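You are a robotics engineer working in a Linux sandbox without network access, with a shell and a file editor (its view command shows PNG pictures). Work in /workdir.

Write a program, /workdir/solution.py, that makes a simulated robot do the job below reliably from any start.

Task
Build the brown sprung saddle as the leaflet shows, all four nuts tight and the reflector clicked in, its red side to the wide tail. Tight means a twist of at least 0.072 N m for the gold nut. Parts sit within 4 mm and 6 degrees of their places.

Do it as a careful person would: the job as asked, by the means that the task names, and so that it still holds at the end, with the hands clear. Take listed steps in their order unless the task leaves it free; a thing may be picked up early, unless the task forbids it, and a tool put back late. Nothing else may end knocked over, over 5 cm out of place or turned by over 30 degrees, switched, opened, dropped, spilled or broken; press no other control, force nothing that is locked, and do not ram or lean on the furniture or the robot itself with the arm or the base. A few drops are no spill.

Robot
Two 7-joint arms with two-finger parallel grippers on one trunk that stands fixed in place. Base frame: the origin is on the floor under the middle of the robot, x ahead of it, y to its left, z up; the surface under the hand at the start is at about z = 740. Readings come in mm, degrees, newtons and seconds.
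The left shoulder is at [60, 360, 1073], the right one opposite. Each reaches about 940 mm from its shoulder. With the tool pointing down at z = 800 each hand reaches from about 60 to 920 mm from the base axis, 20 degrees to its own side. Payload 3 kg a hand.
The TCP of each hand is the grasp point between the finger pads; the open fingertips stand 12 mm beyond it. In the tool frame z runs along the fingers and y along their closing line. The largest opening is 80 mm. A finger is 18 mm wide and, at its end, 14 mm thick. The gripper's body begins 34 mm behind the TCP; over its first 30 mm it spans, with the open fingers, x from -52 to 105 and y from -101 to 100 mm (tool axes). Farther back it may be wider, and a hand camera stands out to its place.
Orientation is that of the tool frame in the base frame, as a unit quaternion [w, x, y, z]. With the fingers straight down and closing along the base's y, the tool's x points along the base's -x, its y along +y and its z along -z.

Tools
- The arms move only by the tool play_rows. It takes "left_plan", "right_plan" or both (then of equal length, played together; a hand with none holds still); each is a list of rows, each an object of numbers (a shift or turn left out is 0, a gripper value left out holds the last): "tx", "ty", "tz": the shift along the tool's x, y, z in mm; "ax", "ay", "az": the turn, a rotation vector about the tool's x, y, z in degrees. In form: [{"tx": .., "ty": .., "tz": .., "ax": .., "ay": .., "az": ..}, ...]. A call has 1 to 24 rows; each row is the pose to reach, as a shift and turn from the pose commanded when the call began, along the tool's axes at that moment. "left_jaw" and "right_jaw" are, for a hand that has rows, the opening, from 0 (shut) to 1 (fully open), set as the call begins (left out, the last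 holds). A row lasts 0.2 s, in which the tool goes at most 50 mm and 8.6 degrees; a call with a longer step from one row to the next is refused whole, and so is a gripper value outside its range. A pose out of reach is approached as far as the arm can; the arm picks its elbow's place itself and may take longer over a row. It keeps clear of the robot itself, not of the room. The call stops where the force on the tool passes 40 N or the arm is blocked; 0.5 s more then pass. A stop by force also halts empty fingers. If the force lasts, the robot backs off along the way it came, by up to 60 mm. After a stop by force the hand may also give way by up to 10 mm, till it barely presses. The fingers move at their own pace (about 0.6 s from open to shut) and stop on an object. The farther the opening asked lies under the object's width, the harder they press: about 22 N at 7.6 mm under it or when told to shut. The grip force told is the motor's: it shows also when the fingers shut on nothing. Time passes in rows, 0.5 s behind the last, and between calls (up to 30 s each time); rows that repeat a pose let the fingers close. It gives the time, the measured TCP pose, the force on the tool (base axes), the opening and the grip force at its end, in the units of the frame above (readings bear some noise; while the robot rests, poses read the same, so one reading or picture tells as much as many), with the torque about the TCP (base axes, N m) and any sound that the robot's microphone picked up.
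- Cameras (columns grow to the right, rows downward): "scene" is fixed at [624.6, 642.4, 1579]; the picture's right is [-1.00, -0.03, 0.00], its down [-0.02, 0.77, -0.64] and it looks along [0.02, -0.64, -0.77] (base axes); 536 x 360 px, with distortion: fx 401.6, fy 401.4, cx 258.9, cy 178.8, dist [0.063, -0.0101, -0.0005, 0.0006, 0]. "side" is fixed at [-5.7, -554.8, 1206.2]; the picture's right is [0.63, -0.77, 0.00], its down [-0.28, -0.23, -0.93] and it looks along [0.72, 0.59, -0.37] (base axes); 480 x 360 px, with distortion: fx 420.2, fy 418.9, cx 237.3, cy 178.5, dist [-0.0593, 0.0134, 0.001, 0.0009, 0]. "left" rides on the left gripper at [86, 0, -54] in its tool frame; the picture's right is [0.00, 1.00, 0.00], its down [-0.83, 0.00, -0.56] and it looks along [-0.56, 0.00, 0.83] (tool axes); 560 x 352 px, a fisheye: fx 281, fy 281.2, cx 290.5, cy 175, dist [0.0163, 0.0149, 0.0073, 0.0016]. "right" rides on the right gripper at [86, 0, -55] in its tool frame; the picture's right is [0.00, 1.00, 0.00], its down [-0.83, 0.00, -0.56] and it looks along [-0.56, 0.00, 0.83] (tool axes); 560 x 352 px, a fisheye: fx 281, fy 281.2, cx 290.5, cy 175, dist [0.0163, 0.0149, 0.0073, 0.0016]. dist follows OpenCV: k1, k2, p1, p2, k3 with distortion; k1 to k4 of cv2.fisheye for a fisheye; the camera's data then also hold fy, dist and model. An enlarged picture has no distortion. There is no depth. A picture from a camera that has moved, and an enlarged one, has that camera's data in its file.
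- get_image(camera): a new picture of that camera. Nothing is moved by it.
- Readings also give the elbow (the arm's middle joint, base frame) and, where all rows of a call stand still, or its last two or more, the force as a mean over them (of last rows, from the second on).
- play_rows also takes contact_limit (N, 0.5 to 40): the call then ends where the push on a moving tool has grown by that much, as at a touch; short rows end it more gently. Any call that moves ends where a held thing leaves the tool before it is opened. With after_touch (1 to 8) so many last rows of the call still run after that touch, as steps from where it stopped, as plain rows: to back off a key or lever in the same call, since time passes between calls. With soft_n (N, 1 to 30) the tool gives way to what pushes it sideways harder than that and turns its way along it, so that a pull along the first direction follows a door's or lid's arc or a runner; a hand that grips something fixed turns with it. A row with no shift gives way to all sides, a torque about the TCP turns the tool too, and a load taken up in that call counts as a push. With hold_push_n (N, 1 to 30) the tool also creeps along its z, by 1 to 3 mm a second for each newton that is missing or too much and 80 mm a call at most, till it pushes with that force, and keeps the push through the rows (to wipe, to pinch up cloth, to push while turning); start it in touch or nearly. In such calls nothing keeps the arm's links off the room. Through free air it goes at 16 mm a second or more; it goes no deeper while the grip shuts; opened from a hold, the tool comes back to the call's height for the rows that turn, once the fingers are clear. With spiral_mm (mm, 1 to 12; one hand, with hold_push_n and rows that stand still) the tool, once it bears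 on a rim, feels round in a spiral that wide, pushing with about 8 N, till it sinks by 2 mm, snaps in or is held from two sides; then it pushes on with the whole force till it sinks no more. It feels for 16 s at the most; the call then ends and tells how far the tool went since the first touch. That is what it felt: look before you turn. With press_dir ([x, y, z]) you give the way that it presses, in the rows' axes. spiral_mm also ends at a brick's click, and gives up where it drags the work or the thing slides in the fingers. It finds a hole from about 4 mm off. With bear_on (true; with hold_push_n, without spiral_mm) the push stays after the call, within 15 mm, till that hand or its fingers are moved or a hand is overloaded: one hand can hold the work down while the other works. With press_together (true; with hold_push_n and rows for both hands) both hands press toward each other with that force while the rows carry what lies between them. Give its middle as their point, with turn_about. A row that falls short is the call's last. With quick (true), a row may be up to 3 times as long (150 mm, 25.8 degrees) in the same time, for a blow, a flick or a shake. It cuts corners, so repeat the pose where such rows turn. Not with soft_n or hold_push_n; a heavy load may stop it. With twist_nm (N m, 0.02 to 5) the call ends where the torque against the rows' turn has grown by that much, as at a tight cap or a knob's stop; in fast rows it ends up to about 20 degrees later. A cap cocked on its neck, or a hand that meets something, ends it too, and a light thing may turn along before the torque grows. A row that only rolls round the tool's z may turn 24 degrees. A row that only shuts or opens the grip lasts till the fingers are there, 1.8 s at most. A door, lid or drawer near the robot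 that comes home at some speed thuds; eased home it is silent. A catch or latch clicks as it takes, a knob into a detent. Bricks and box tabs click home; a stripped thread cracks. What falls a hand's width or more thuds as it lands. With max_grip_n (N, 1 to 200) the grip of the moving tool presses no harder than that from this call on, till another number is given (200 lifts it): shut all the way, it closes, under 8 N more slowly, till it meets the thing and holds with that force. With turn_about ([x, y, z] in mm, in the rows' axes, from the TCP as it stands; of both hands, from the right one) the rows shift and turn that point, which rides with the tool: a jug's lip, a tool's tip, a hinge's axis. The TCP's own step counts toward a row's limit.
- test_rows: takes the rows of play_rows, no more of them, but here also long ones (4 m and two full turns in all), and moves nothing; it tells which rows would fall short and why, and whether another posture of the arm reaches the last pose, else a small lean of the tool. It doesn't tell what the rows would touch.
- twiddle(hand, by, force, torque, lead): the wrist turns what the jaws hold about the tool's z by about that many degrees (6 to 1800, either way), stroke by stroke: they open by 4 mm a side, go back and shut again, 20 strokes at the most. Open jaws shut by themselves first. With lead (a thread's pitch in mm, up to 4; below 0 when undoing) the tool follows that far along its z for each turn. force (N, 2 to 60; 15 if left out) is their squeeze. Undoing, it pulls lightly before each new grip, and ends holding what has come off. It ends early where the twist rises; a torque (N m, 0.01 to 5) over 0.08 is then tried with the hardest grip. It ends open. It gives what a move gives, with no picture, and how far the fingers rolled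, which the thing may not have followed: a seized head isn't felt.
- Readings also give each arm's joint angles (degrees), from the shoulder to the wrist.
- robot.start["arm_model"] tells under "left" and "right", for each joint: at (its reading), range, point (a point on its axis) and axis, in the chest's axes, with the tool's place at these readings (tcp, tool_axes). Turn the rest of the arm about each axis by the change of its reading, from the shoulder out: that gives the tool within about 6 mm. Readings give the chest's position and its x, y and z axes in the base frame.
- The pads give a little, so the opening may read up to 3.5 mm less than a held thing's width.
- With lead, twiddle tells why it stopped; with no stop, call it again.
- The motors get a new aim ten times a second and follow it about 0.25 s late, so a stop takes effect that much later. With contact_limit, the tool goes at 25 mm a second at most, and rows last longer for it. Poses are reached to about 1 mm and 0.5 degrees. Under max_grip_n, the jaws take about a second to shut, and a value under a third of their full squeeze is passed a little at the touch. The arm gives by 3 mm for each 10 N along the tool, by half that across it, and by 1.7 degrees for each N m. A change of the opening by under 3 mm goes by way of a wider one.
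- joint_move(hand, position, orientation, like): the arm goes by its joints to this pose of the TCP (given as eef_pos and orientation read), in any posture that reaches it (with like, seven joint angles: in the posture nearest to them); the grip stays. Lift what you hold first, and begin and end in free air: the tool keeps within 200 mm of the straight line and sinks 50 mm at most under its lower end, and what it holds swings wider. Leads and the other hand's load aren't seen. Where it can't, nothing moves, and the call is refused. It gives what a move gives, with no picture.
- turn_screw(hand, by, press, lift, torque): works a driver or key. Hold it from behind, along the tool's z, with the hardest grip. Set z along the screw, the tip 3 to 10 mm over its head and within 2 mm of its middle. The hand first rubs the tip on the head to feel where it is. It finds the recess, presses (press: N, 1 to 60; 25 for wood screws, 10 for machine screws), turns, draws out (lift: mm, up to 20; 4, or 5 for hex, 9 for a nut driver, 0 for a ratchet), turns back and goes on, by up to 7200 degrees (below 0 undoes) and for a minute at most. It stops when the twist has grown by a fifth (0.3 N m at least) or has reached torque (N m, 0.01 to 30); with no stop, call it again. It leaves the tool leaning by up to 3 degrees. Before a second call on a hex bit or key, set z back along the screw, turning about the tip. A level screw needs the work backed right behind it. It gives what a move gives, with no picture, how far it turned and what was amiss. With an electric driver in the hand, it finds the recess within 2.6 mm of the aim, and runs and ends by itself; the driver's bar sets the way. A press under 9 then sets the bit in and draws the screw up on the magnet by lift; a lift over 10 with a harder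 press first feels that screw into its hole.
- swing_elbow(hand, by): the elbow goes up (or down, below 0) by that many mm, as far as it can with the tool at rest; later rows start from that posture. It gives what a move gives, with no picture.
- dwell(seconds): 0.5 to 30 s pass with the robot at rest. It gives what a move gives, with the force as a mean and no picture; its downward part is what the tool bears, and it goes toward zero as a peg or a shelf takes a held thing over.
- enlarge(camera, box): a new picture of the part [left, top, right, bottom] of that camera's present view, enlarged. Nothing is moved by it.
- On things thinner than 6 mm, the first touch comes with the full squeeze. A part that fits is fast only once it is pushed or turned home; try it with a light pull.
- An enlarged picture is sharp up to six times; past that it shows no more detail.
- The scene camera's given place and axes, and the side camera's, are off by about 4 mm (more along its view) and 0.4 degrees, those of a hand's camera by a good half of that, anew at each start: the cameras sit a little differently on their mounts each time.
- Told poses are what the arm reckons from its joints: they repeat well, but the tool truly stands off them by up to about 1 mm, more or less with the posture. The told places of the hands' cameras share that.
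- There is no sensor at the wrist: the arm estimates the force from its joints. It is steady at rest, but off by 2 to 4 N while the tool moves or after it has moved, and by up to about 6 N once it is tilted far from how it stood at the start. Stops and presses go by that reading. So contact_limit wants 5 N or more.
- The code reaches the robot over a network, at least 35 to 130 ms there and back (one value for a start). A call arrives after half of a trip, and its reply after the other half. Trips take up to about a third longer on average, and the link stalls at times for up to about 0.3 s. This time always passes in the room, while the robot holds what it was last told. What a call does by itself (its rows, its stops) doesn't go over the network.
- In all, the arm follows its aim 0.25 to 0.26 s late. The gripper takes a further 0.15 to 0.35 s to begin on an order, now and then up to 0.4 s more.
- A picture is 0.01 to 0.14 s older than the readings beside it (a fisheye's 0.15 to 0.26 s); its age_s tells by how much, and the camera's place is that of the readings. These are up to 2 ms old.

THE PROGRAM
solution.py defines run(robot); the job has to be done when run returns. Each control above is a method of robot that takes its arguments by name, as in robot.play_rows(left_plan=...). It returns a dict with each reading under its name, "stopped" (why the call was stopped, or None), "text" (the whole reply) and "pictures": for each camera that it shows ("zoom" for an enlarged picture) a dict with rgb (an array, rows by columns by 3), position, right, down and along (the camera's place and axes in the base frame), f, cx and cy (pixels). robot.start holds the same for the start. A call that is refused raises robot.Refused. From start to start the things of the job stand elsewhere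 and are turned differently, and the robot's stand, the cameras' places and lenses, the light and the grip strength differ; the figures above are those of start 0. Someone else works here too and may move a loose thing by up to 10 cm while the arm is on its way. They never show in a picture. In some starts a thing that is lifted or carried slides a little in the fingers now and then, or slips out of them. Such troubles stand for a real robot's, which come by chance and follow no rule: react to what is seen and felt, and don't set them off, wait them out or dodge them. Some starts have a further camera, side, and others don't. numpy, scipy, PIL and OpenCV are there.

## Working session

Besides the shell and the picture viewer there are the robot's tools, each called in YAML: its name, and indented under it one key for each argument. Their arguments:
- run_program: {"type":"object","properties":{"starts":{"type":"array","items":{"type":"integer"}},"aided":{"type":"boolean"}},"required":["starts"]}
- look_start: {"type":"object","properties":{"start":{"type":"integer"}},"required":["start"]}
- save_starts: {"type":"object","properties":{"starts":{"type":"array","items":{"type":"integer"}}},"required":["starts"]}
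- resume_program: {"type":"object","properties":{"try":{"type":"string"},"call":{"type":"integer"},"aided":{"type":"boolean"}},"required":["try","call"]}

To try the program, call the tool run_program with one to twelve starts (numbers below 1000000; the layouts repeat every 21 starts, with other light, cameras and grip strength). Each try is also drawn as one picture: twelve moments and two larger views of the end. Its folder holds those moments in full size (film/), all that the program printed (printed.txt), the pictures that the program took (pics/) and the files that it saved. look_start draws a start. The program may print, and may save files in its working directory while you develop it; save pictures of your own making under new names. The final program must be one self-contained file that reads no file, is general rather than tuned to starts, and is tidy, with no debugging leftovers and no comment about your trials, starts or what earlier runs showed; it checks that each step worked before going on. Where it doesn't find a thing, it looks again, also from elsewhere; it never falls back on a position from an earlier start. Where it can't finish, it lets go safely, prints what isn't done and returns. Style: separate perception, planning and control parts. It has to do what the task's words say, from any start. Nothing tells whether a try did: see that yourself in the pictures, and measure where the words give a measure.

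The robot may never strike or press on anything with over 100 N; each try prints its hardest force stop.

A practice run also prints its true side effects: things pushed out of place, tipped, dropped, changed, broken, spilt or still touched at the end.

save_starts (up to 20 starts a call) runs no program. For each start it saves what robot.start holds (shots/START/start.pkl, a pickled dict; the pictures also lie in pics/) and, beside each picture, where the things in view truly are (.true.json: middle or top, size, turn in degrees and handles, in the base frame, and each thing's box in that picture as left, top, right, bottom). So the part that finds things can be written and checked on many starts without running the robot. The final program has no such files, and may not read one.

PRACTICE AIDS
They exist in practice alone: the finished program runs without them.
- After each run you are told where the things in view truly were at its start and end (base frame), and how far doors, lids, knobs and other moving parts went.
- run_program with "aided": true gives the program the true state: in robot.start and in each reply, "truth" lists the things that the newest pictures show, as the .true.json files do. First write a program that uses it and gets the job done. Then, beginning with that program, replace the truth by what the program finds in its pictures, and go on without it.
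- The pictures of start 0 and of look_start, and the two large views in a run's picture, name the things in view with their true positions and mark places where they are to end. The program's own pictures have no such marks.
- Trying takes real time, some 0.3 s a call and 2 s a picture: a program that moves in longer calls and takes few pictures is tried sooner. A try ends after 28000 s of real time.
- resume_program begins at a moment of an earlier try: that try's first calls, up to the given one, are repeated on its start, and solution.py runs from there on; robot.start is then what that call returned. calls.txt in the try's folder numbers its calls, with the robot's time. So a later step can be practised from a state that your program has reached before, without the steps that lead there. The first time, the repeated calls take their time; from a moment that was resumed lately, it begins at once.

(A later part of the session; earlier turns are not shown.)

```bash
cd /workdir; cat src/24_scene.py src/26_find.py
```

```text
def disc(radius):
    return cv2.getStructuringElement(cv2.MORPH_ELLIPSE, (2 * radius + 1, 2 * radius + 1))


class Relief:
    """A height map with a cell for each square millimetre."""

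    def __init__(self, corner, heights):
        self.corner, self.heights = np.round(corner[:2]), heights.astype(np.float32)
        self._grown = {0: self.heights}

    def with_things(self, things):
        relief = Relief(self.corner, self.heights)
        for shape, at in things:
            for planes, corners in shape.bodies:
                relief._paint_body(planes @ inverse(at), carry(at, corners))
            for centre, radius in zip(carry(at, shape.wires[:, :3]), shape.wires[:, 6]):
                cells, x, y = relief._patch(centre - radius, centre + radius)
                inside = radius ** 2 - (x - centre[0]) ** 2 - (y - centre[1]) ** 2
                np.maximum(cells, centre[2] + np.sqrt(np.abs(inside)), out=cells, where=inside > 0)
        return relief

    def _patch(self, low, high):
        i0, j0 = np.clip(np.ceil(low[:2] - self.corner).astype(int), 0, self.heights.shape)
        i1, j1 = np.clip(np.floor(high[:2] - self.corner).astype(int) + 1, 0, self.heights.shape)
        return self.heights[i0:i1, j0:j1], self.corner[0] + np.arange(i0, i1)[:, None], self.corner[1] + np.arange(j0, j1)

    def _paint_body(self, planes, corners):
        cells, x, y = self._patch(corners.min(0), corners.max(0))
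        top, bottom = np.full(cells.shape, np.inf), np.full(cells.shape, -np.inf)
        for a, b, c, d in planes:
            z = -(a * x + b * y + d) / (c if abs(c) > 1e-4 else 1e-4)
            top, bottom = (np.minimum(top, z), bottom) if c >= -1e-4 else (top, np.maximum(bottom, z))
        np.maximum(cells, top, out=cells, where=top >= bottom, casting="unsafe")

    def under(self, points, within=0):
        """The greatest height within a distance of each point."""
        if within not in self._grown:
            kernel = disc(within) if within < 12 else np.ones((2 * within - 3,) * 2, np.uint8)
            self._grown[within] = cv2.dilate(self.heights, kernel)
        i, j = (np.clip(np.rint(points[..., k] - self.corner[k]), 0, self.heights.shape[k] - 1).astype(np.int32)
                for k in (0, 1))
        return self._grown[within][i, j]


class Part:
    """A part at a pose, with how well the pictures bear that out."""

    close = False  # whether it has been seen from close by
    laid = False  # whether a hand has just laid it there

    def __init__(self, kind, at, support=1.0):
        self.kind, self.at, self.support = kind, at, support


class Scene:
    """What is known of the work place."""

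    def __init__(self, saddle, leaflet):
        self.board, self.saddle, self.leaflet = saddle, saddle, leaflet
        self.loose = []  # parts in the base frame
        self.fitted = []  # parts in the saddle's frame
        self.decoys = []  # what seemed to be parts from afar, but not from close by
        table = Relief(saddle[:2, 3] - (400, 600), np.full((900, 1200), saddle[2, 3] + TABLE))
        self.ground = table.with_things([(Shape(5).body(BOARD_SLAB), saddle), (SHELL, saddle)])
        self.fixtures = self.ground.with_things([(WORK_BOARD, saddle)])

    def furniture(self):
        return [(WORK_BOARD, self.board), (SHELL, self.saddle)] + [(LEAFLET, self.leaflet)] * (self.leaflet is not None)

    def is_credible(self, part):
        """Whether a loose part is borne out nearly as well as the best ones of its kind, as many as there can be."""
        best = sorted((other.support for other in self.loose if other.kind is part.kind), reverse=True)[:self.missing(part.kind)]
        return bool(best) and part.support >= 0.75 * best[-1]

    def doubtful(self):
        return [part for part in self.loose if not self.is_credible(part)]

    def parts(self, *without):
        return ([(part.kind.bulk, part.at) for part in self.loose if part not in without]
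                + [(part.kind.bulk, self.saddle @ part.at) for part in self.fitted if part not in without])

    def relief(self, *without):
        """The heights of all that may be there."""
        return self.fixtures.with_things(self.furniture()[2:] + [(STUDS_SHAPE, self.saddle)] + self.parts(*without))

    def firm_relief(self, *without):
        """The heights of all that is most likely there."""
        return self.relief(*without, *self.doubtful())

    def relief_for(self, seat):
        """The relief for setting a part on a seat: a cap's own spring is no wider than the cap, and so not in the way."""
        return self.firm_relief(*(part for part in self.fitted if isinstance(part.kind, Spring) and distance(part.at, seat) < 25))

    def screens(self, *without):
        """What may stand between a camera and a part."""
        return self.furniture()[1:] + self.parts(*without, *self.doubtful())

    def on(self, kind, seat):
        """The part of this kind that has been put on a seat, or None."""
        return next((part for part in self.fitted if part.kind is kind and distance(part.at, seat) < 15), None)

    def at_place_of(self, part):
        """The loose parts that cannot be where they are thought to be if this one is where it is."""
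        return [old for old in self.loose if distance(old.at, part.at) < 0.6 * (old.kind.radius + part.kind.radius)
                and RAIL not in {old.kind} ^ {part.kind}]

    def take_in(self, found):
        """Notes parts that have just been seen, in place of what was thought to lie there."""
        for part in sorted(found, key=lambda part: (part.close, part.support)):
            there = self.at_place_of(part)
            firm = [old for old in there if old.close or (old.kind is part.kind and distance(old.at, part.at) < 6)]
            if part.close or all(old.support <= part.support for old in firm):
                part.close |= any(old.close and old.kind is part.kind and old.support > old.kind.sure for old in there)
                self.loose = [old for old in self.loose if old not in there] + [part]

    def fallen(self, part):
        """A guess at where a part has gone that fell from its pose."""
        return Part(part.kind, pose((*part.at[:2, 3], self.ground.under(part.at[:3, 3]))) @ part.kind.rests[0], 0.0)

    def has_too_many(self, kind):
        return sum(part.kind is kind for part in self.loose) > self.missing(kind)

    def missing(self, kind):
        """How many of a kind are not on the saddle yet."""
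        return len(kind.seats) - sum(part.kind is kind for part in self.fitted)


class Chart:
    """The views laid over a piece of the ground: how yellow, dark, shiny and red each place looks."""

    HEIGHT, CELL = 14.0, 2

    def __init__(self, views, ground, centre, half, screens):
        self.corner = np.round(centre[:2] - half)
        points = np.zeros((4 * int(half[0] / 2), 4 * int(half[1] / 2), 3))
        points[..., :2] = np.moveaxis(np.indices(points.shape[:2]), 0, -1) + self.corner
        points[..., 2] = ground.under(points) + self.HEIGHT
        self.points, coarse = points[1::self.CELL, 1::self.CELL], points[2::4, 2::4]
        sums, self.weight = dict.fromkeys((YELLOW, DARK, SHINY, RED), 0), np.zeros(self.points.shape[:2], np.float32)
        for view in views:
            seen = view.sees(coarse.reshape(-1, 3), screens).reshape(coarse.shape[:2]).astype(np.uint8)
            steep = unit(view.eye - coarse)[..., 2] ** 6 * view.f[0] / np.linalg.norm(view.eye - coarse, axis=-1)
            weight = cv2.resize(cv2.erode(seen, disc(1)) * steep, self.weight.shape[::-1], interpolation=cv2.INTER_NEAREST)
            pixels = cv2.resize(view.pixels(self.points.reshape(-1, 3)).reshape(*weight.shape, 2), points.shape[1::-1])
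            blur = max(0.5, 0.4 * view.f[0] / (view.eye[2] - points[0, 0, 2]))
            self.weight += weight
            for look, amount in self._looks(view.sample(pixels, blur)).items():
                sums[look] = sums[look] + weight * amount
        self.looks = {look: (total / np.maximum(self.weight, 1e-6)).astype(np.float32) for look, total in sums.items()}

    def _looks(self, rgb):
        def shrunk(values):
            return cv2.resize(values, self.weight.shape[::-1], interpolation=cv2.INTER_AREA)

        light = np.log(rgb[..., 1] + 15)
        yellow = shrunk(np.clip((yellowness(rgb) - 0.26) / 0.15, 0, 1))
        dark = np.clip((cv2.morphologyEx(shrunk(light), cv2.MORPH_BLACKHAT, disc(13)) - 0.3) / 0.35, 0, 1)
        dark = np.maximum(dark * np.clip((0.2 - shrunk(yellowness(rgb))) / 0.08, 0, 1),
                          shrunk(np.clip((redness(rgb) - 0.35) / 0.1, 0, 1)))  # the reflector's red face goes with its body
        tinted = np.clip((np.abs(rgb[..., 0] - rgb[..., 2]) / (rgb[..., 0] + rgb[..., 2] + 20) - 0.15) / 0.1, 0, 1)
        ridges = np.clip(cv2.morphologyEx(light, cv2.MORPH_TOPHAT, disc(3)) / 0.3 - 0.2, 0, 1)
        shine = cv2.dilate(shrunk(ridges), disc(1)) * (1 - cv2.dilate(shrunk(tinted), disc(1)))
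        red = shrunk(np.clip((redness(rgb) - 0.12) / 0.1, 0, 1)) * (1 - yellow)
        return {YELLOW: yellow, DARK: dark, SHINY: shine, RED: red}

    def erase(self, things, margin, looks=(YELLOW, DARK, SHINY)):
        """Wipes out what the things themselves put on the chart."""
        blank = Relief(self.corner, np.zeros(np.array(self.weight.shape) * self.CELL))
        covered = blank.with_things(things).under(self.points, margin) > 0
        for look in looks:
            self.looks[look][covered] = 0

    def peaks(self, look, stencils, apart, least, most):
        """The best matches of the stencils: the place of each, and its score for every stencil."""
        scores = np.array([cv2.filter2D(self.looks[look], -1, s, borderType=cv2.BORDER_REPLICATE) for s in stencils])
        best, found = scores.max(0) * (self.weight > 0), []
        while len(found) < most and best.max() > least:
            i, j = np.unravel_index(best.argmax(), best.shape)
            found.append((self.points[i, j] - self.HEIGHT * UP, scores[:, i, j]))
            cv2.circle(best, (int(j), int(i)), int(apart / self.CELL), 0, -1)
        return found


def stencil(inside, band, weight=1):
    """A filter that gives the mean over the cells inside, less the weighted mean over a band round them."""
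    inside = inside.astype(np.uint8)
    around = cv2.dilate(inside, disc(band + 1)) - cv2.dilate(inside, disc(1))
    return (inside / inside.sum() - weight * around / around.sum()).astype(np.float32)


def top_view(shape, at):
    """Which cells of a chart the shape covers when it stands at the chart's middle."""
    half = 2 * int(0.5 * np.linalg.norm(shape.corners(), axis=1).max() + 8)
    return Relief(np.full(2, -half), np.full((2 * half + 1,) * 2, -99.0)).with_things([(shape, at)]).heights[::2, ::2] > -99


@functools.lru_cache(maxsize=None)
def lies_of(kind):
    """The ways in which a kind may lie, as (number of its rest, pose, stencil)."""
    lies = [(k, spin(turn) @ rest) for k, rest in enumerate(kind.rests)
            for turn in range(0, 360, 15 if not kind.turns else 30 if abs(rest[2, 2]) < 0.5 else 360)]
    return [(k, lie, stencil(top_view(kind.bulk, lie), 3, 2 if kind.look == YELLOW else 1)) for k, lie in lies]


def best_views(views, point, screens, most=3):
    """The views that show a point best, from different places."""
    probes = point + np.vstack([ring(12, 10, 6), 15 * UP])
    worth = [view.sees(probes, screens).mean() ** 2 * view.f[0] / np.linalg.norm(view.eye - point) for view in views]
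    chosen = []
    for k in np.argsort(worth)[::-1]:
        if worth[k] > 0.1 * max(worth) and all(np.linalg.norm(views[k].eye - other.eye) > 15 for other in chosen):
            chosen.append(views[k])
    return chosen[:most]


def fit_part(kind, guess, views, screens, shift, tilt, turn):
    """Fits a part that may be off the guess by about so many mm and degrees."""
    shift = np.broadcast_to(shift, 3)
    reach = 2.4 * max(shift.max(), np.radians(max(tilt, 0 if kind.turns else turn)) * kind.radius / 2)
    fit = fit_shape(kind.shape, guess, views, [*shift, tilt, tilt, turn], reach, screens)
    return Part(kind, fit.at, kind.support(fit))


def refit(part, views, screens, move=np.eye(4)):
    return fit_part(part.kind, part.at @ move, views, screens, 2.5, part.kind.wobble / 2, part.kind.whirl / 2)


def polished(part, views, screens):
    """The best fit near a part's pose."""
    for _ in range(2):
        part = max([part] + [refit(part, views, screens, echo) for echo in part.kind.echoes], key=lambda fit: fit.support)
    return facing(part, views, screens)


def facing(part, views, screens=()):
    """The part, turned round if it is the reflector and the views show its red side on the other face."""
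    votes = 0
    for view, side in itertools.product(views if part.kind is REFLECTOR else (), (-1, 1)):
        points = carry(part.at, block((5.5 * side,), (-16, -8, 0, 8, 16), (0, 6, 12)))
        points = points[view.sees(points, screens)]
        if len(points) and side * part.at[:3, 0] @ unit(view.eye - points[0]) > 0.15:
            votes -= side * np.sign(redness(view.sample(view.pixels(points)[None], 1)) - 0.2).sum()
    return part if votes >= 0 else Part(part.kind, part.at @ spin(180), part.support)


def is_seated(part, seat):
    askew = angle(part.at[:3, 2], seat[:3, 2]) if part.kind.turns else twist_between(part.at, seat)
    return part.support > part.kind.doubtful and distance(part.at, seat) < 3.5 and askew < 5


def guesses(kind, place, scores, eye):
    """The poses worth trying for a kind whose stencils scored so at a place that was charted from this eye."""
    lies, found, sight = lies_of(kind), [], (eye - place) / (eye - place)[2] - UP
    for rest in range(len(kind.rests)):
        ranked = sorted((k for k, lie in enumerate(lies) if lie[0] == rest), key=lambda k: -scores[k])
        if scores[ranked[0]] > kind.runner_up * scores.max():
            found += [lies[ranked[0]][1] @ variant for variant in kind.variants(rest)]
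    return [shifted(lie, place + sight * (lie[2, 3] - Chart.HEIGHT)) for lie in found]


def identify(kinds, place, scores, views, screens):
    """The part among the kinds that best explains the views of a place."""
    tries = [fit_part(kind, guess, views, screens, (4, 4, 5), kind.wobble, kind.whirl)
             for kind, score in zip(kinds, scores) for guess in guesses(kind, place, score, views[0].eye)]
    tries.sort(key=lambda part: -part.support)
    return max((refit(part, views, screens) for part in tries[:3]), key=lambda part: part.support)


def spot_parts(scene, views, centre, half, hunches=(), decoys=()):
    """The loose parts that the views show within a rectangle; a hunch stands unless a better part is found in its place."""
    built = [(part.kind.bulk, scene.saddle @ part.at) for part in scene.fitted]
    screens = scene.furniture()[1:] + built
    chart = Chart(views, scene.ground, centre, np.asarray(half), screens + [(WORK_BOARD, scene.board), (STUDS_SHAPE, scene.saddle)])
    chart.erase(built, 6)
    chart.erase([(Shape(6).wire(RIM.wires[:, :3], 12), scene.saddle), (STUDS_SHAPE, scene.saddle)], 2, (DARK, SHINY))
    chart.erase([(JIG_POSTS, scene.board)], 5, [DARK])
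    for decoy in decoys:
        chart.erase([(decoy.kind.bulk, decoy.at)], 6, [decoy.kind.look])
    found = []
    for group in ([LARGE_CAP, SMALL_CAP], [RAIL], [WIDE_SPRING, SLIM_SPRING], [NUT], [REFLECTOR]):
        kinds = [kind for kind in group if scene.missing(kind)]
        if not kinds:
            continue
        stencils = [[lie[2] for lie in lies_of(kind)] for kind in kinds]
        most = sum(scene.missing(kind) for kind in kinds) + kinds[0].false_peaks
        for place, scores in chart.peaks(kinds[0].look, sum(stencils, []), 1.8 * kinds[0].radius, kinds[0].faintest, most):
            near = best_views(views, place, screens)
            if not near:
                continue
            place[2] = (place[2] + scene.fixtures.under(place, 4)) / 2 if kinds != [NUT] else scene.fixtures.under(place, 8)
            part = identify(kinds, place, np.split(scores, len(kinds)), near, screens + [(p.kind.bulk, p.at) for p in found])
            if part.support > part.kind.doubtful and all(distance(part.at, other.at) > 14 for other in found):
                found.append(part)
                chart.erase([(part.kind.bulk, part.at)], 9)
    for hunch in hunches:
        rivals = [part for part in found if distance(part.at, hunch.at) < 14]
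        if hunch.support > max([hunch.kind.doubtful] + [part.support for part in rivals]):
            found = [part for part in found if part not in rivals] + [hunch]
    return [facing(part, views, screens) for part in found]


def find_saddle(views, table):
    """The saddle's pose by its brown rim, or None."""
    ground = Relief(np.array([200, -500]), np.full((900, 1000), table - TABLE - 6))
    chart = Chart(views, ground, np.array([650, 0]), np.array([400, 450]), ())
    turns = [spin(turn) for turn in range(0, 360, 15)]
    rim = Shape(6).wire(RIM.wires[:, :3], 10)
    fits = []
    for place, scores in chart.peaks(RED, [stencil(top_view(rim, turn), 5) for turn in turns], 60, 0.1, 2):
        for flip in (spin(0), spin(180)):
            guess = pose([*place[:2], table - TABLE]) @ turns[scores.argmax()] @ flip
            fits.append(fit_shape(RIM, guess, views, [10, 10, 4, 0.3, 0.3, 8], 30, tolerance=2))
    best = max(fits, key=lambda fit: fit.support, default=None)
    return pose((*best.at[:2, 3], table - TABLE)) @ spin(heading(best.at[:3, 0])) if best and best.support > 0.2 else None


def find_leaflet(views, board):
    """The leaflet's pose, searched for beyond the saddle, or None."""
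    starts = itertools.product((200, 260, 320), (-120, -40, 40, 120), (-12, 12))
    fits = [fit_shape(LEAFLET, board @ pose((x, y, TABLE), (0, 0, turn)), views, [25, 30, 2, 0.3, 0.3, 7], 60,
                      [(SHELL, board)], 2) for x, y, turn in starts]
    best = max(fits, key=lambda fit: fit.support)
    return best.at if best.support > 0.3 else None


def find_mount(views):
    """The camera's true pose on the hand, from views of the open fingers told in the tool's frame."""
    fit = fit_shape(pads_shape(WIDEST), pose(MOUNT[:3, 3]), views, [2.5, 2.5, 2.5, 0.2, 0.2, 0.2], 8, tolerance=0.12)
    return Fit(pose(MOUNT[:3, 3]) @ inverse(fit.at) @ MOUNT, fit.weights)


def near_or_far(fitted, guess, others):
    """The narrow fit about a guess, unless a wide one about any of the other guesses turns out clearly better."""
    near = fitted(guess, False)
    wide = sorted((fitted(other, True) for other in others), key=lambda fit: -fit.support)
    far = max((fitted(fit.at, False) for fit in wide[:2]), key=lambda fit: fit.support)
    return far if far.support > 1.15 * near.support else near


def fit_saddle(scene, views, play=4):
    """The saddle's pose by its studs and socket; it may have shifted in its jig by a few times the play since it was seen."""
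    screens = [(SHELL, scene.saddle), *scene.parts(*scene.doubtful())]

    def fitted(guess, wide):
        shift, rise, turn = (play, play / 2.5, 0.7 * play) if wide else (1.5, 0.7, 0.5)
        return fit_shape(STUDS_SHAPE, guess, views, [shift, shift, rise, 0.05, 0.05, turn], 2.5 * shift, screens)

    last = shifted(scene.saddle, (scene.board - scene.saddle)[2, 3] * UP)
    moves = np.vstack([np.zeros(3), ring(play, 0, 4), ring(2.2 * play, 0, 8)])
    return near_or_far(fitted, last, [shifted(last, move) for move in moves])


def fit_held(held, views):
    """The pose of the part in the fingers, where it may have slid or swivelled, from views told in the tool's frame."""
    def fitted(guess, wide):
        freedom = [4, 0.6, 4, 3, 6, 3] if wide else [1.5, 0.3, 1.5, 0.7, 2, 0.7]
        return fit_shape(held.kind.shape.before_dark, guess, views, freedom, 2.5 * freedom[0])

    moves = [pose((x, 0, z)) for x in both_ways(7) for z in (0, 7, 14)] + [pose((0, 0, z)) for z in (-7, 20)]
    moves += [pose((0, 0, z), (0, swivel, 0)) for z in (0, 10) for swivel in (-14, 14)]
    phases = range(45, 360, 45) if isinstance(held.kind, Spring) else ()
    fit = near_or_far(fitted, held.at, [move @ held.at for move in moves] + [held.at @ spin(phase) for phase in phases])
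    return facing(Part(held.kind, fit.at, fit.support), views)


def fit_placed(kind, guess, views, screens, rises=(0,)):
    """A part that has been left at a pose on the saddle, or so much higher; the saddle may have shifted under it."""
    def fitted(at, wide):
        return fit_part(kind, at, views, screens, *(((4, 4, 3), 5, 10) if wide else ((1.5, 1.5, 1), 1, 4)))

    return near_or_far(fitted, guess, [shifted(guess, rise * UP) for rise in rises])
```

```bash
cd /workdir; cat src/30_plan.py
```

```text
# ======================================================================================================================
# Planning
# ======================================================================================================================

GAPE = 12.0  # how much wider than a part the fingers open round it
CRUISE = 12.0  # the room that a travelling hand keeps under itself
NUT_GAPE, FIRST_STROKE = 22.0, 120  # the opening with which the fingers turn back round a nut; the stroke that starts it
NEVER = 1e3  # the cost of what cannot be done


def raised(T, by):
    return shifted(T, by * UP)


def screwed(degrees):
    """How a nut moves when it is turned clockwise."""
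    return pose((0, 0, -PITCH * degrees / 360), (0, 0, -degrees))


def gripped(reading, width, excess=0.5):
    """Whether the fingers read as they do when shut on something of that width."""
    return -3.5 < reading - width < excess


class Reach:
    """Which tool poses suit one arm."""

    LONGEST, HAND, OFFSET, TURN = 716.0, 206.8, 88.0, 145.0

    def __init__(self, shoulder):
        self.shoulder = shoulder
        self.side = np.sign(shoulder[1])
        self.parking = pose(shoulder + (340, 90 * self.side, 40)) @ DOWN
        self.other_parking = self.parking[:2, 3] * (1, -1)

    def wrist(self, tools):
        axes = tools[..., :3, 2]
        tops = tools[..., :3, 3] - self.HAND * axes
        inward = self.shoulder - tops
        return tops + self.OFFSET * unit(inward - axes * (inward * axes).sum(-1, keepdims=True))

    def stretch(self, tools):
        return np.linalg.norm(self.wrist(tools) - self.shoulder, axis=-1)

    def turn(self, tools):
        """The tool's turn about the vertical: the middle of the wrist's range there, and how far it is from that."""
        A, out = tools @ DOWN, self.wrist(tools) - self.shoulder
        middle = np.degrees(np.arctan2(out[..., 1], out[..., 0])) - 45 * self.side
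        return middle, wrapped(np.degrees(np.arctan2(A[..., 1, 0] - A[..., 0, 1], A[..., 0, 0] + A[..., 1, 1])) - middle)

    def strain(self, tools):
        stretch, turn = self.stretch(tools), np.abs(self.turn(tools)[1])
        cost = (np.maximum(stretch - 685, 0) / 15) ** 2 + 2 * np.maximum(stretch - 711, 0) + (np.maximum(turn - 100, 0) / 35) ** 2
        cost += (np.maximum(340 - stretch, 0) / 25) ** 2
        cost += np.maximum(270 - np.linalg.norm(tools[..., :2, 3] - self.other_parking, axis=-1), 0) / 25
        return np.where((stretch > self.LONGEST) | (turn > self.TURN), NEVER, cost)

    def effort(self, start, tools):
        """The cost of turning the hand from the start to each pose."""
        return np.abs(sum(self.turn(tools)) - sum(self.turn(start))) / 120

    def pulled_in(self, tool, longest=LONGEST):
        """The pose, moved toward the shoulder as far as it takes to reach it."""
        for _ in range(3):
            inward = unit((self.shoulder - self.wrist(tool)) * (1, 1, 0))
            tool = shifted(tool, inward * max(0.0, self.stretch(tool) - longest))
        return tool

    def path(self, start, goal, step, turn_step=8.0):
        """Poses along a straight line, turning the way that keeps the wrist within its range."""
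        turns = [sum(self.turn(T)) for T in (start, goal)]
        leans = [rotvec(T @ DOWN @ spin(-turn)) for T, turn in zip((start, goal), turns)]
        swept = np.hypot(turns[1] - turns[0], np.linalg.norm(leans[1] - leans[0]))
        count = max(1, int(np.ceil(max(distance(start, goal) / step, swept / turn_step))))
        while True:
            poses = [pose(start[:3, 3] + s * (goal - start)[:3, 3], leans[0] + s * (leans[1] - leans[0]))
                     @ spin(turns[0] + s * (turns[1] - turns[0])) @ DOWN for s in np.linspace(0, 1, count + 1)]
            if all(twist_between(a, b) < turn_step + 0.3 for a, b in zip(poses, poses[1:])):
                return poses[1:]
            count += 1


def skin(corners, spacing):
    """Points over the faces of a six-sided body, given as two rectangles of four corners."""
    grid = np.reshape(corners, (2, 2, 2, 3))
    for axis in range(3):
        count = int(np.ceil(np.linalg.norm(np.diff(grid, axis=axis), axis=-1).max() / spacing)) + 1
        grid = np.linspace(grid.take(0, axis), grid.take(1, axis), count, axis=axis)
    outer = np.ones(grid.shape[:3], bool)
    outer[1:-1, 1:-1, 1:-1] = False
    return grid[outer]


@functools.lru_cache(maxsize=None)
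def hand_points(inner, outer):
    """Points on the pads, and on the rest of the hand, for fingers that sweep between two openings."""
    pad, shank = finger_blocks(inner, outer)
    pad, shank = skin(pad, 4.5), skin(shank, 9)
    return (np.vstack([pad, pad * (1, -1, 1)]),
            np.vstack([shank, shank * (1, -1, 1)] + [skin(body, 12) for body in PALM]))


def gap_under(tools, points, relief, within):
    placed = np.float32(points) @ np.float32(tools[:, :3, :3]).swapaxes(1, 2) + np.float32(tools[:, None, :3, 3])
    return (placed[..., 2] - relief.under(placed, within)).min(1)


def headroom(reach, tools, relief, inner, outer, berth=0, held=None):
    """How far each tool pose could sink before the hand, what it holds or the forearm came too near anything."""
    tools = np.reshape(tools, (-1, 4, 4))
    pads, rest = hand_points(round(inner), round(outer))
    gaps = [gap_under(tools, pads, relief, 2 + berth) - 1, gap_under(tools, rest, relief, 5 + berth) - 3]
    if held is not None:
        gaps.append(gap_under(tools, carry(held.at, held.kind.bulk.corners()), relief, 5 + berth) - 2)
    wrists, underside = reach.wrist(tools), np.vstack([-UP, ring(0.75, -0.66, 6)])
    balls = [(tools[:, :3, 3] - back * tools[:, :3, 2], radius) for back, radius in ((150, 62), (reach.HAND, 58))]
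    balls += [(wrists + length * unit(reach.shoulder - wrists), 58) for length in (0, 70, 140, 210)]
    for centres, radius in balls:
        points = centres[:, None] + radius * underside
        gaps.append((points[..., 2] - relief.under(points, 20 + 2 * max(berth, 0))).min(1))
    return np.min(gaps, axis=0)


def lacking(arm, tools, relief):
    """How much higher each pose has to be for the arm to travel there."""
    return CRUISE - headroom(arm.reach, tools, relief, arm.width if arm.held else 0, WIDEST, 4, arm.held)


def aloft(arm, tool, relief, at_least=0.0):
    """The lowest pose over this one that the arm may travel to."""
    return raised(tool, max(at_least, lacking(arm, tool, relief)[0] + 0.5))


def plan_route(arm, goal, relief):
    """The corners of a free way to the goal: up as far as needed, across and down."""
    poses = np.array([arm.aim] + arm.reach.path(arm.aim, goal, 8, 4))
    lacks = lacking(arm, poses, relief)
    if lacks.max() < 2:
        return [goal]
    level = (poses[:, 2, 3] + lacks).max() + 8
    corners = [arm.reach.pulled_in(raised(T, level - T[2, 3])) for T in (arm.aim, goal) if T[2, 3] < level]
    return corners + [goal]


def distaste(tools, shunned):
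    """The cost of each tool pose for being like those that have come to nothing."""
    costs = np.zeros(len(tools))
    for failed in shunned:
        alike = np.einsum("nij,ij->n", tools[:, :3, :3], failed[:3, :3]) > 2.8
        costs += 5 * (alike & (np.linalg.norm(tools[:, :3, 3] - failed[:3, 3], axis=1) < 25))
    return costs


def pose_costs(arm, tools, widths, relief, shunned=(), steepest=0.22):
    """The cost of standing at each tool pose round a part of that width, with room to open the fingers."""
    widths = np.broadcast_to(widths, len(tools))
    costs = arm.reach.strain(tools) + arm.reach.effort(arm.aim, tools) + distaste(tools, shunned)
    costs += NEVER * ((tools[:, 2, 2] > -0.6) | (np.abs(tools[:, 2, 1]) > steepest)) + 12 * np.abs(tools[:, 2, 1])
    for width in np.unique(widths):
        left = np.flatnonzero((costs < NEVER) & (widths == width))
        for berth, cost in ((-2, NEVER), (0, 15), (2, 2.2), (4, 0.7)):
            if len(left):
                tight = headroom(arm.reach, tools[left], relief, width + 2, width + GAPE, berth) < 0
                costs[left[tight]] += cost
                left = left[~tight]
    return costs


def setting_costs(arm, kind, place, relief):
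    """For each grip of a kind, the cost of setting the part down at a place with it, or of taking it up there."""
    costs = pose_costs(arm, place @ kind.grips, kind.widths, relief)
    return np.tile(costs.reshape(kind.turns, -1).min(0), kind.turns) if kind.turns else costs


class Pick:
    """A way to pick a part up, for its seat or else for a spare place on the board."""

    def __init__(self, arm, at, tool, grip, width, cost, spare):
        self.arm, self.at, self.tool, self.grip, self.width, self.cost, self.spare = arm, at, tool, grip, width, cost, spare
        self.excess = twist_between(tool, at @ grip) / 4  # how much wider the part is to fingers that come at it askew
        self.opening = width + self.excess + GAPE


def spare_places(scene, kind, relief, most=4):
    """Poses in which a part of this kind can rest on free places of the board, the roomiest first."""
    level = scene.board[2, 3] + BOARD
    room = cv2.distanceTransform((np.abs(relief.heights - level) < 3).astype(np.uint8), cv2.DIST_L2, 3)
    places = []
    for _ in range(most):
        i, j = np.unravel_index(room.argmax(), room.shape)
        if room[i, j] > kind.radius + 12:
            places += [pose([*(relief.corner + (i, j)), level]) @ spin(turn) @ kind.rests[rest] for rest in kind.stands
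                       for turn in range(0, 360, 360 if kind.turns and rest == 0 else 30)]
        cv2.circle(room, (int(j), int(i)), 90, 0, -1)
    return places


def takings(arms, part, relief, shunned, skews):
    """The arm, the part's pose, the tool's poses and their costs, for each way of going for a part."""
    kind, found = part.kind, []
    for arm, at, skew in itertools.product(arms, kind.aliases(part.at), skews):
        tools = at @ kind.grips @ pose((0, 0, 6), skew) @ pose((0, 0, -6))
        costs = pose_costs(arm, tools, kind.widths + np.linalg.norm(skew) / 4, relief, shunned, kind.steepest)
        if costs.min() < NEVER:
            found.append((arm, at, tools, costs + kind.costs + 1.5 * arm.parked + np.linalg.norm(skew) / 4))
    return found


def costs_to_go(there, gripping, seating):
    """The cost of getting a part from each spare place to its seat, if need be by way of a second one.

    The costs of standing at the places are given for each place, arm and grip; those of seating for each arm and grip.
    """
    onward = seating
    for _ in range(2):
        rest = (there + gripping + onward).min((1, 2)) + 3
        onward = np.minimum(seating, (there + rest[:, None, None]).min(0))
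    return rest


def cheapest_pick(arms, scene, part, seat, shunned, relief):
    """The cheapest way to pick the part up so that it can go on to its seat, at once or after new grips; or None."""
    kind, round_seat = part.kind, scene.relief_for(seat)
    ways = takings(arms, part, relief, shunned, [(0, 0, 0)])
    if min((costs.min() for *_, costs in ways), default=NEVER) > 6:
        ways += takings(arms, part, relief, shunned, kind.skews)
    if not ways:
        return None

    def cheapest(onward, spare):
        picks = [Pick(arm, at, tools[k], kind.grips[k], kind.widths[k], total[k], spare) for arm, at, tools, costs in ways
                 for total in [costs + onward[arms.index(arm)]] for k in [total.argmin()]]
        return min(picks, key=lambda pick: pick.cost)

    seating = np.array([setting_costs(arm, kind, scene.saddle @ seat, round_seat) + kind.costs for arm in arms])
    best = cheapest(seating, None)
    spares = [spare for spare in (spare_places(scene, kind, relief) if best.cost > 9 else ())
              if distance(spare, part.at) > 15 or twist_between(spare, part.at) > 15]
    if spares:
        there = np.array([[setting_costs(arm, kind, spare, relief) for arm in arms] for spare in spares])
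        for spare, setting, rest in zip(spares, there, costs_to_go(there, kind.costs, seating)):
            if rest < NEVER or distance(spare, part.at) > 60:
                best = min(best, cheapest(setting + min(rest, 60), spare), key=lambda pick: pick.cost)
    return best if best.cost < NEVER else None


def plan_pick(arms, scene, part, seat, shunned):
    """The way to pick the part up, or None; even what may not be there is given room, unless that costs too much."""
    wary = cheapest_pick(arms, scene, part, seat, shunned, scene.relief(part))
    near = any(other is not part and distance(other.at, part.at) < 200 for other in scene.doubtful())
    if not near or (wary and wary.cost < 12):
        return wary
    bold = cheapest_pick(arms, scene, part, seat, shunned, scene.firm_relief(part))
    return wary if wary and (not bold or wary.cost < bold.cost + 8) else bold


class Drag:
    """A way to slide a part along with one fingertip, which is either hooked into its bore or stands behind it."""

    def __init__(self, arm, opening, hooked, tool, shift, cost):
        self.arm, self.opening, self.hooked, self.tool, self.shift, self.cost = arm, opening, hooked, tool, shift, cost


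def slides(arms, part, relief):
    """For each way in which a part can slide to where it can be gripped, the best shift and its cost."""
    place, corners = part.at[:3, 3], carry(part.at, part.kind.bulk.corners())
    ceiling = np.maximum(corners[:, 2], relief.under(corners, 2)) + 3
    for way in ring(1, 0, 12):
        ends = []
        for length in range(5, 121, 5):
            if (relief.under(corners + length * way) > ceiling).any():
                break
            if length % 30 == 0:
                fall = min(0.0, relief.under(place + length * way, 7) - relief.under(place, 7))
                there = Part(part.kind, shifted(part.at, length * way + fall * UP))
                ends += [(length * way, costs.min() + length / 40) for *_, costs in takings(arms, there, relief, (), [(0, 0, 0)])]
        if ends:
            yield min(ends, key=lambda end: end[1])


def fingertip_poses(part, way, opening, hooked, choices):
    """Tool poses with the lowest corner of a pad in the part's bore or behind the part.

    Each choice gives the tool's turn, lean and roll, and how far behind the part and how high its corner is to be.
    """
    tools, corners = np.tile(pose(), (len(choices), 1, 1)), part.kind.bulk.corners()
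    tools[:, :3, :3] = Rotation.from_euler("ZYX", choices[:, :3], degrees=True).as_matrix() @ DOWN[:3, :3]
    tips = np.c_[-np.sign(choices[:, 1:3]) * (9, opening / 2 + 14), np.full(len(choices), FINGERTIP)]
    if hooked:
        places = carry(part.at, (0, 0, corners[:, 2].max() - 2)) + way
    else:
        corners = corners @ part.at[:3, :3].T
        heights = np.minimum(corners[:, 2].min() + choices[:, 4], corners[:, 2].max() - 5)
        places = part.at[:3, 3] + np.outer((corners @ way).min() - choices[:, 3], way) + np.outer(heights, UP)
    tools[:, :3, 3] = places - np.einsum("nij,nj->ni", tools[:, :3, :3], tips)
    return tools


def best_fingertip_poses(reach, part, way, opening, hooked, relief):
    """The roomiest poses from which a fingertip can take a part along a way, and their costs."""
    random, low, high = np.random.default_rng(0), np.array([-180, -45, -40, 3, 2]), np.array([180, 45, 40, 12, 14])
    choices = random.uniform(low, high, (20000, 5))
    for spread in (6, 3, 0):
        tools = fingertip_poses(part, way, opening, hooked, choices)
        slope = np.abs(tools[:, 2, :2]).min(1)  # a corner that sinks into the bore holds there if its steep side goes first
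        holds = (tools[:, :3, 2] @ way < -0.25) & (slope > 0.15) if hooked else True
        kept = np.flatnonzero((reach.strain(tools) < NEVER) & holds)[:1000]
        if not len(kept):
            return tools[:0], np.zeros(0)
        rooms = np.array([headroom(reach, tools[kept], relief, opening, opening, berth) for berth in (-2, 2)])
        costs = (reach.strain(tools[kept]) / 3 - 2 * np.minimum(rooms[0], 2) - np.clip(rooms[1], -12, 0) / 4
                 - 15 * hooked * np.minimum(slope[kept], 0.4))
        best = np.argsort(costs)[:30]
        parents = choices[kept[best]]
        choices = np.vstack([parents, np.clip(np.tile(parents, (15, 1)) + random.normal(0, spread, (15 * len(best), 5)), low, high)])
    best = best[rooms[0, best] > -2]
    return tools[kept[best]], costs[best]


def plan_drag(arms, scene, part, shunned):
    """The best way to slide a part that no hand can grip to a place where one can, or toward it; or None."""
    relief, shares, drags = scene.firm_relief(part), np.linspace(0, 1, 7), []
    starts = {False: scene.firm_relief()} | ({True: relief} if part.kind.turns and part.at[2, 2] > 0.8 else {})
    ends = sorted(slides(arms, part, relief), key=lambda end: end[1])[:5]
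    for (shift, last), arm, opening, hooked in itertools.product(ends, arms, (0, WIDEST), starts):
        tools, costs = best_fingertip_poses(arm.reach, part, unit(shift), opening, hooked, starts[hooked])
        if len(tools):
            way = np.array([shifted(tools, share * shift) for share in shares])
            free = headroom(arm.reach, way, relief, opening, opening, -2).reshape(way.shape[:2]) > -2
            got = shares[np.cumprod(free & (arm.reach.strain(way) < NEVER), axis=0).sum(0) - 1]
            costs = costs + last + distaste(tools, shunned) + 20 * (1 - got)
            drags += [Drag(arm, opening, hooked, tool, share * shift, cost) for tool, share, cost in zip(tools, got, costs)
                      if np.linalg.norm(share * shift) > 14]
    return min(drags, key=lambda drag: drag.cost, default=None)


def plan_setting(arm, place, relief, any_turn, sweep=0):
    """The turn of the held part, about its axis, with which to set it down at a place; or None.

    With a sweep, the hand is to have room for turning the part on by so many degrees.
    """
    turns = np.arange(0, 360, 10) if any_turn else np.zeros(1)
    tools = np.array([place @ spin(turn) @ inverse(arm.held.at) for turn in turns])
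    each = np.minimum(pose_costs(arm, tools, arm.width + 1, relief), pose_costs(arm, raised(tools, 3), arm.width - 1, relief) + 8)
    costs = each + sum(np.minimum(np.roll(each, k), 3) / 2 for k in range(1, sweep // 10 + 1))
    return spin(turns[costs.argmin()]) if costs.min() < NEVER else None


def seating_pose(held, planned, place):
    """The tool's pose that puts the held part at a place; a round part keeps the turn that the planned pose gives it."""
    if held.kind.turns:
        now = planned @ held.at
        place = pose(place[:3, 3], (swing(now[:3, 2], place[:3, 2]) @ now)[:3, :3])
    return place @ inverse(held.at)


def hidden_share(eyes, points, relief):
    """For each eye, the share of the points that the relief hides from it."""
    rays = points + (eyes[:, None] - points) * np.linspace(0.08, 0.9, 40)[:, None, None, None]
    return (relief.under(rays) > rays[..., 2]).any(0).mean(1)


def plan_vantage(arm, target, radius, relief, shunned=()):
    """Two poses side by side from which the hand's camera sees the target well, and their cost."""
    sideways = np.cross(unit((target - arm.reach.shoulder) * (1, 1, 0)), UP)
    options = list(itertools.product(range(0, 360, 20), (0, 15, 30), (105, 140, 180, 230), (-45, 0, 45)))
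    pairs = np.array([[pose(target, lean * sideways) @ spin(turn) @ DOWN @ pose((0, aside + half, -depth))
                       for half in (-50, 50)] for turn, lean, depth, aside in options])
    costs = np.array([lean / 12 + depth / 50 + abs(aside) / 60 for _, lean, depth, aside in options])
    probes = target + np.vstack([ring(radius, 0, 6), 0 * UP])
    for tools in pairs.swapaxes(0, 1):
        costs += arm.reach.strain(tools) / 2 + arm.reach.effort(arm.aim, tools) / 2 + NEVER * (lacking(arm, tools, relief) > 0)
        costs += 6 * hidden_share((tools @ MOUNT)[:, :3, 3], probes, relief)
        for used in shunned:
            costs += 2 * (np.linalg.norm((tools @ MOUNT)[:, :3, 3] - (used @ MOUNT)[:3, 3], axis=1) < 70)
    return sorted(pairs[costs.argmin()], key=lambda tool: distance(tool, arm.aim)), costs.min()


def plan_sighting(arm, scene, tool, least_rise, targets):
    """Two poses, over a tool pose and to both sides of it, from which the hand's camera has a clear view of some places."""
    relief, marks, options = scene.relief(), np.vstack([target + ring(12, 0, 8) for target in targets]), []
    screens, ahead = scene.screens(), unit(np.cross(tool[:3, 1], UP))
    for along_, extra in itertools.product(both_ways(25), (0, 20, 45)):
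        sides = [shifted(tool, along_ * ahead + aside * tool[:3, 1]) for aside in (-25, 25)]
        rise = max(least_rise, lacking(arm, sides + [tool], relief).max() + 0.5) + extra
        sides = [arm.reach.pulled_in(raised(side, rise)) for side in sides]
        cost = (abs(along_) + extra) / 100
        for side in sides:
            view = View(side @ MOUNT, arm.camera, arm.screens(side))
            slope = unit(view.eye - marks.mean(0))[2]
            cost += 1.5 * (1 - view.sees(marks, screens).mean()) + 3 * max(0.0, 0.45 - slope) + arm.reach.strain(side) / 50
        options.append((cost, sides))
    return sorted(min(options, key=lambda option: option[0])[1], key=lambda side: distance(side, arm.aim))


class Strokes:
    """A run of equal strokes that turn a nut clockwise, each from the same grip."""

    def __init__(self, arm, grip, sweep, upright, cost):
        self.arm, self.grip, self.sweep, self.upright, self.cost = arm, grip, sweep, upright, cost
        self.total = sweep if sweep % 60 else min(720, 6 * sweep)  # a short stroke leaves the flats elsewhere


def plan_strokes(arms, scene, nut, shunned):
    """The best strokes for a nut on its stud, with room for it to come down meanwhile; or None."""
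    turns, options, relief = np.arange(0, -360, -5), [], scene.firm_relief(nut)
    descent = np.clip(nut.at[2, 3] - NUT_SEAT, 0, 2 * PITCH)
    for arm, lean, (height, shallow) in itertools.product(arms, both_ways(7, 14, 21), ((-0.9, 0), (0.3, 1.2))):
        grips_ = np.array([grip_pose(turn, lean, height) for turn in turns])
        tools = scene.saddle @ nut.at @ grips_
        costs = arm.reach.strain(tools) + distaste(tools, shunned)
        costs += NEVER * (headroom(arm.reach, tools, relief, 14, NUT_GAPE) < descent)
        for first, sweep in itertools.product(range(0, len(turns), 12), (30, 60, 120, 180)):
            worst = np.roll(costs, -first)[:sweep // 5 + 1].max()
            cost = worst + 240 / sweep + 4 * (sweep < 60) + shallow + abs(lean) / 5 + 2 * arm.parked + arm.reach.effort(arm.aim, tools[first]) / 3
            options.append(Strokes(arm, grips_[first], sweep, lean == 0, cost))
    best = min(options, key=lambda strokes: strokes.cost)
    return best if best.cost < NEVER else None


def survey_poses(reach, board, round_):
    """Poses from which one arm looks over its half of the work place; each round looks from elsewhere."""
    rounds = [[(-190, 230, 210, 0), (-60, 250, 210, 0), (70, 210, 210, 0)],
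              [(120, 70, 230, 80), (110, 300, 200, 80), (-110, 320, 200, 80), (-120, 40, 230, 80)],
              [(-230, 60, 250, 0), (-150, 400, 230, 0), (60, 400, 230, 0), (130, 60, 260, 0)]]
    return [reach.pulled_in(board @ pose((x, reach.side * y, z), (0, 0, -reach.side * turn)) @ DOWN, 700)
            for x, y, z, turn in rounds[round_ % len(rounds)]]
```

```bash
cd /workdir; cat src/40_arm.py src/42_crew.py
```

```text
# ======================================================================================================================
# Control
# ======================================================================================================================

class Trouble(Exception):
    """A step has not gone as planned."""


def told(picture):
    """The camera's pose as the picture's data give it."""
    return pose(picture["position"], rotvec(np.c_[picture["right"], picture["down"], picture["along"]]))


def rows_for(start, poses):
    """The poses as rows of shifts and turns from the start."""
    rows, last = [], np.zeros(3)
    for step in inverse(start) @ np.array(poses):
        turn = rotvec(step)
        last = turn - 360 * unit(turn) if turn @ last < -90 ** 2 else turn
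        rows.append(dict(zip(("tx", "ty", "tz", "ax", "ay", "az"), np.round(np.r_[step[:3, 3], last], 3).tolist())))
    return rows


class Arm:
    """One arm with its gripper and its camera. Its aim is the pose that it was last sent to; at is where it reads to be."""

    def __init__(self, robot, name):
        self.robot, self.name = robot, name
        self.reach = Reach(np.add(robot.start["chest position"], robot.start["arm_model"][name]["point"][0]))
        self.camera = robot.start["pictures"][name]
        self.mount, self.parked = MOUNT, False
        self.held, self.span = None, 0.0  # the part in the fingers, in the tool's frame, and its width there
        self.aim = told(self.camera) @ inverse(MOUNT)
        self._bias = robot.start[f"{name}_eef_pos"] - self.aim[:3, 3]
        self._read(robot.start)
        self.posture, self.trail = self.joints, [self.aim]

    def _read(self, reply):
        turn = Rotation.from_quat(np.roll(reply[f"{self.name}_orientation"], -1)).as_matrix()
        self.at = pose(reply[f"{self.name}_eef_pos"] - self._bias, turn)
        self.joints = np.array(reply[f"{self.name}_joint angles"])
        self.width, self.heard = reply[f"{self.name}_gripper_width"], reply["text"].partition("heard:")[2].split("\n")[0]

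    def play(self, poses, opening=None, **limits):
        """Takes the tool through the poses, a row each; tells whether it came to the last one."""
        jaw = {} if opening is None else {f"{self.name}_jaw": float(min(opening / WIDEST, 1))}
        for first in range(0, len(poses), 24):
            some = poses[first:first + 24]
            reply = self.robot.play_rows(**{f"{self.name}_plan": rows_for(self.aim, some)}, **jaw, **limits)
            self._read(reply)
            came = not reply["stopped"] and distance(self.at, some[-1]) < 12 and twist_between(self.at, some[-1]) < 4
            self.aim = some[-1] if came else self.at
            self.trail = (self.trail + some[:1 + np.argmin([distance(self.at, T) for T in some])])[-5:]
            if self.held and self.width < self.span - 5.5:
                raise Slip(self)
            if not came:
                return False
        return True

    def follow(self, corners, opening=None, rest=0):
        """Goes briskly from corner to corner, and stays at the last for some rows."""
        poses = []
        for start, goal in zip([self.aim] + corners, corners):
            poses += self.reach.path(start, goal, 45) + [goal]
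        return self.play(poses + corners[-1:] * rest, opening)

    def is_wound_up(self):
        """Whether the joints that roll have drifted far from the first posture."""
        return np.abs(self.joints - self.posture)[[0, 2, 4]].max() > 100

    def unwind(self):
        """Rises, and goes by its joints to its parking place in the first posture."""
        goal = self.reach.parking
        self.follow([self.reach.pulled_in(raised(self.aim, max(0.0, goal[2, 3] - self.aim[2, 3])))])
        self._read(self.robot.joint_move(hand=self.name, position=(goal[:3, 3] + self._bias).tolist(), like=self.posture.tolist(),
                                         orientation=np.roll(Rotation.from_matrix(goal[:3, :3]).as_quat(), 1).tolist()))
        self.aim = self.at

    def ease(self, goal, force=12):
        """Goes slowly to the goal, unless it touches something."""
        return self.play(self.reach.path(self.aim, goal, 5), contact_limit=force)

    def set_jaws(self, opening):
        self.play([self.aim], opening)

    def screw(self, axis, by, step, lead=0.0, opening=None, **limits):
        """Turns the tool clockwise about the z of the axis frame, sinking by the lead for each turn; tells how far it got."""
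        start, angles = self.aim, np.linspace(0, by, int(np.ceil(abs(by) / step)) + 1)[opening is None:]
        poses = [axis @ pose((0, 0, -lead * a / 360), (0, 0, -a)) @ inverse(axis) @ start for a in angles]
        if self.play(poses, opening, **limits):
            return by
        return by / 2 + wrapped(-rotvec(self.at @ inverse(start)) @ axis[:3, 2] - by / 2)

    def look(self, points=None, box=None):
        """An enlarged view of some points, or of a box in the camera's picture."""
        size = np.array(self.camera["rgb"].shape[1::-1])
        if box is None:
            pixels = Lens(self.aim @ self.mount, self.camera).pixels(points)
            box = [pixels.min(0), pixels.max(0)]
        low, high = np.reshape(box, (2, 2))
        box = np.r_[np.clip(low, 0, size - 40), np.clip(np.maximum(high, low + 40), 40, size)]
        reply = self.robot.enlarge(camera=self.name, box=np.rint(box).astype(int).tolist())
        picture = reply["pictures"]["zoom"]
        tool = told(picture) @ inverse(MOUNT)
        off = tool @ inverse(self.aim)
        share = 0.6 if distance(tool, self.aim) < 1.2 else 1.0
        self.aim = nudged(self.aim, share * np.r_[(tool - self.aim)[:3, 3], rotvec(off)])
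        return View(tool @ self.mount, picture, self.screens(tool))

    def screens(self, tool):
        """What the hand and its load hide from its camera when it stands at a pose."""
        return [(hand_shape(round(self.width)), tool)] + ([(self.held.kind.bulk, tool @ self.held.at)] if self.held else [])

    def own(self, view):
        """One of this arm's views, told in the tool's frame."""
        return View(self.mount, view.picture, [(view.screens[0][0], pose())])

    def calibrate(self):
        """Finds how the camera sits on the hand; tells whether the open fingers showed clearly."""
        fit = find_mount([View(MOUNT, self.look(box=FINGERS_BOX).picture)])
        if fit.support > 0.7:
            self.mount = fit.at
        return fit.support > 0.7


class Slip(Trouble):
    """A part has left the fingers; that is felt a few rows late."""

    def __init__(self, arm):
        super().__init__("it has slipped out of the fingers")
        self.part, arm.held = Part(arm.held.kind, arm.trail[0] @ arm.held.at, 0.0), None


class Crew:
    """Gets the two arms about, one at a time, and keeps the scene up to date with what they see."""

    def __init__(self, robot):
        self.robot = robot
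        self.arms = [Arm(robot, "left"), Arm(robot, "right")]
        self.scene = None
        self.shunned = []  # tool poses that have come to nothing
        self.surveys = 0

    def _go(self, arm, goal, opening=None, rest=0):
        for attempt in range(3):
            if arm.is_wound_up() and (attempt or not arm.held):
                arm.unwind()
            corners = plan_route(arm, goal, self.scene.relief()) if self.scene else [goal]
            if arm.follow(corners, opening, rest):
                return
        self.shunned.append(goal)
        raise Trouble(f"the {arm.name} arm could not get to its place")

    def travel(self, arm, goal, opening=None, rest=0):
        for other in self.arms:
            if other is not arm:
                self.park(other)
        arm.parked = False
        self._go(arm, goal, opening, rest)

    def park(self, arm):
        if not arm.parked:
            self._go(arm, arm.reach.parking, None if arm.held else WIDEST)
            arm.parked = True

    def withdraw(self, arm):
        """Lifts the hand clear of everything, gently at first."""
        rise = lacking(arm, arm.aim, self.scene.relief())[0]
        if rise > 0:
            top = arm.reach.pulled_in(raised(arm.aim, rise + 1))
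            arm.play([raised(arm.aim, min(rise, step)) for step in (2, 6, 12, 20, 32)] + arm.reach.path(
                raised(arm.aim, min(rise, 32)), top, 25))

    def views_of(self, target, radius, preferred=None):
        """Two close views of a place."""
        relief = self.scene.relief()
        plans = {arm: plan_vantage(arm, target, radius, relief, self.shunned) for arm in self.arms}
        arm = min(plans, key=lambda arm: plans[arm][1] + arm.parked + 4 * (arm is not preferred))
        if plans[arm][1] >= NEVER:
            raise Trouble("no hand can look there")
        views = []
        for tool in plans[arm][0]:
            self.travel(arm, tool, WIDEST, rest=2)
            views.append(arm.look(around(target, radius)))
        return views

    def views_over(self, arm, tool, rise, targets):
        """Two views of some places and of what the fingers hold, from over a tool pose."""
        points, views = np.vstack([around(target, 21) for target in targets]), []
        for side in plan_sighting(arm, self.scene, tool, rise, targets):
            self.travel(arm, side, None if arm.held else WIDEST, rest=2)
            held = carry(arm.aim @ arm.held.at, arm.held.kind.bulk.corners()) if arm.held else points
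            views.append(arm.look(np.vstack([points, held + 6, held - 6])))
        return views

    def find_work(self):
        """Finds the saddle and the leaflet, and learns how the hands' cameras sit."""
        views = [View(told(picture), picture) for picture in self.robot.start["pictures"].values()]
        fixed = [name for name in self.robot.start["pictures"] if name not in ("left", "right")]
        for arm in self.arms:
            self.park(arm)
        pictures = [self.robot.get_image(camera=name)["pictures"][name] for name in fixed]
        room = [View(told(picture), picture) for picture in pictures]
        saddle = find_saddle(views + room, TABLE_TOP)
        for arm, place in itertools.product(self.arms, ((400, 200, 1200), (550, 100, 1200))):
            if saddle is None:
                self.travel(arm, pose(np.multiply(place, (1, arm.reach.side, 1))) @ DOWN, rest=2)
                views.append(arm.look(box=SURVEY_BOX))
                saddle = find_saddle(views[-2:], TABLE_TOP)
        if saddle is None:
            raise Trouble("the saddle is not to be seen")
        self.scene = Scene(saddle, find_leaflet(room, saddle))
        views = self._sweep()
        for least in (0.42, 0.36, 0.3):
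            close = self.views_of(saddle[:3, 3] + (-20, 0, 35), 105)
            fit = max((fit_saddle(self.scene, close, play) for play in (5, 10)), key=lambda fit: fit.support)
            if fit.support > least:
                self.scene = Scene(fit.at, self.scene.leaflet if self.scene.leaflet is not None else find_leaflet(views, fit.at))
                return self._chart(views)
            self.shunned += [arm.aim for arm in self.arms]
        raise Trouble("the saddle's studs are not to be seen")

    def _sweep(self):
        views = []
        for arm in sorted(self.arms, key=lambda arm: arm.parked):
            for tool in survey_poses(arm.reach, self.scene.board, self.surveys):
                self.travel(arm, aloft(arm, tool, self.scene.relief()), WIDEST, rest=2)
                if arm.mount is MOUNT:
                    arm.calibrate()
                views.append(arm.look(box=SURVEY_BOX))
        self.surveys += 1
        return views

    def _chart(self, views):
        scene = self.scene
        scene.take_in(spot_parts(scene, views, scene.board[:3, 3] + (20, 0, 0), (280, 470), decoys=scene.decoys))

    def survey(self):
        """Looks over the whole work place for loose parts."""
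        self._chart(self._sweep())

    def inspect(self, part, arm):
        """Looks closely at where a part is thought to be; returns the parts that lie there now."""
        scene, place = self.scene, part.at[:3, 3]
        radius = part.kind.radius + (35 if part.support else 90)
        views = self.views_of(place, radius, arm)
        scene.loose.remove(part)
        found = spot_parts(scene, views, place, (radius + 30, radius + 30), [refit(part, views, scene.screens())])
        near = [other for other in found if distance(other.at, part.at) < radius - other.kind.radius]
        close = [polished(other, views, scene.screens(*scene.at_place_of(other))) for other in near]
        for other in close:
            other.close = True
        scene.take_in([other for other in found if other not in near] + close)
        if part.support and not part.close and not scene.at_place_of(part):
            scene.decoys.append(part)
        return [other for other in close if other in scene.loose]
```

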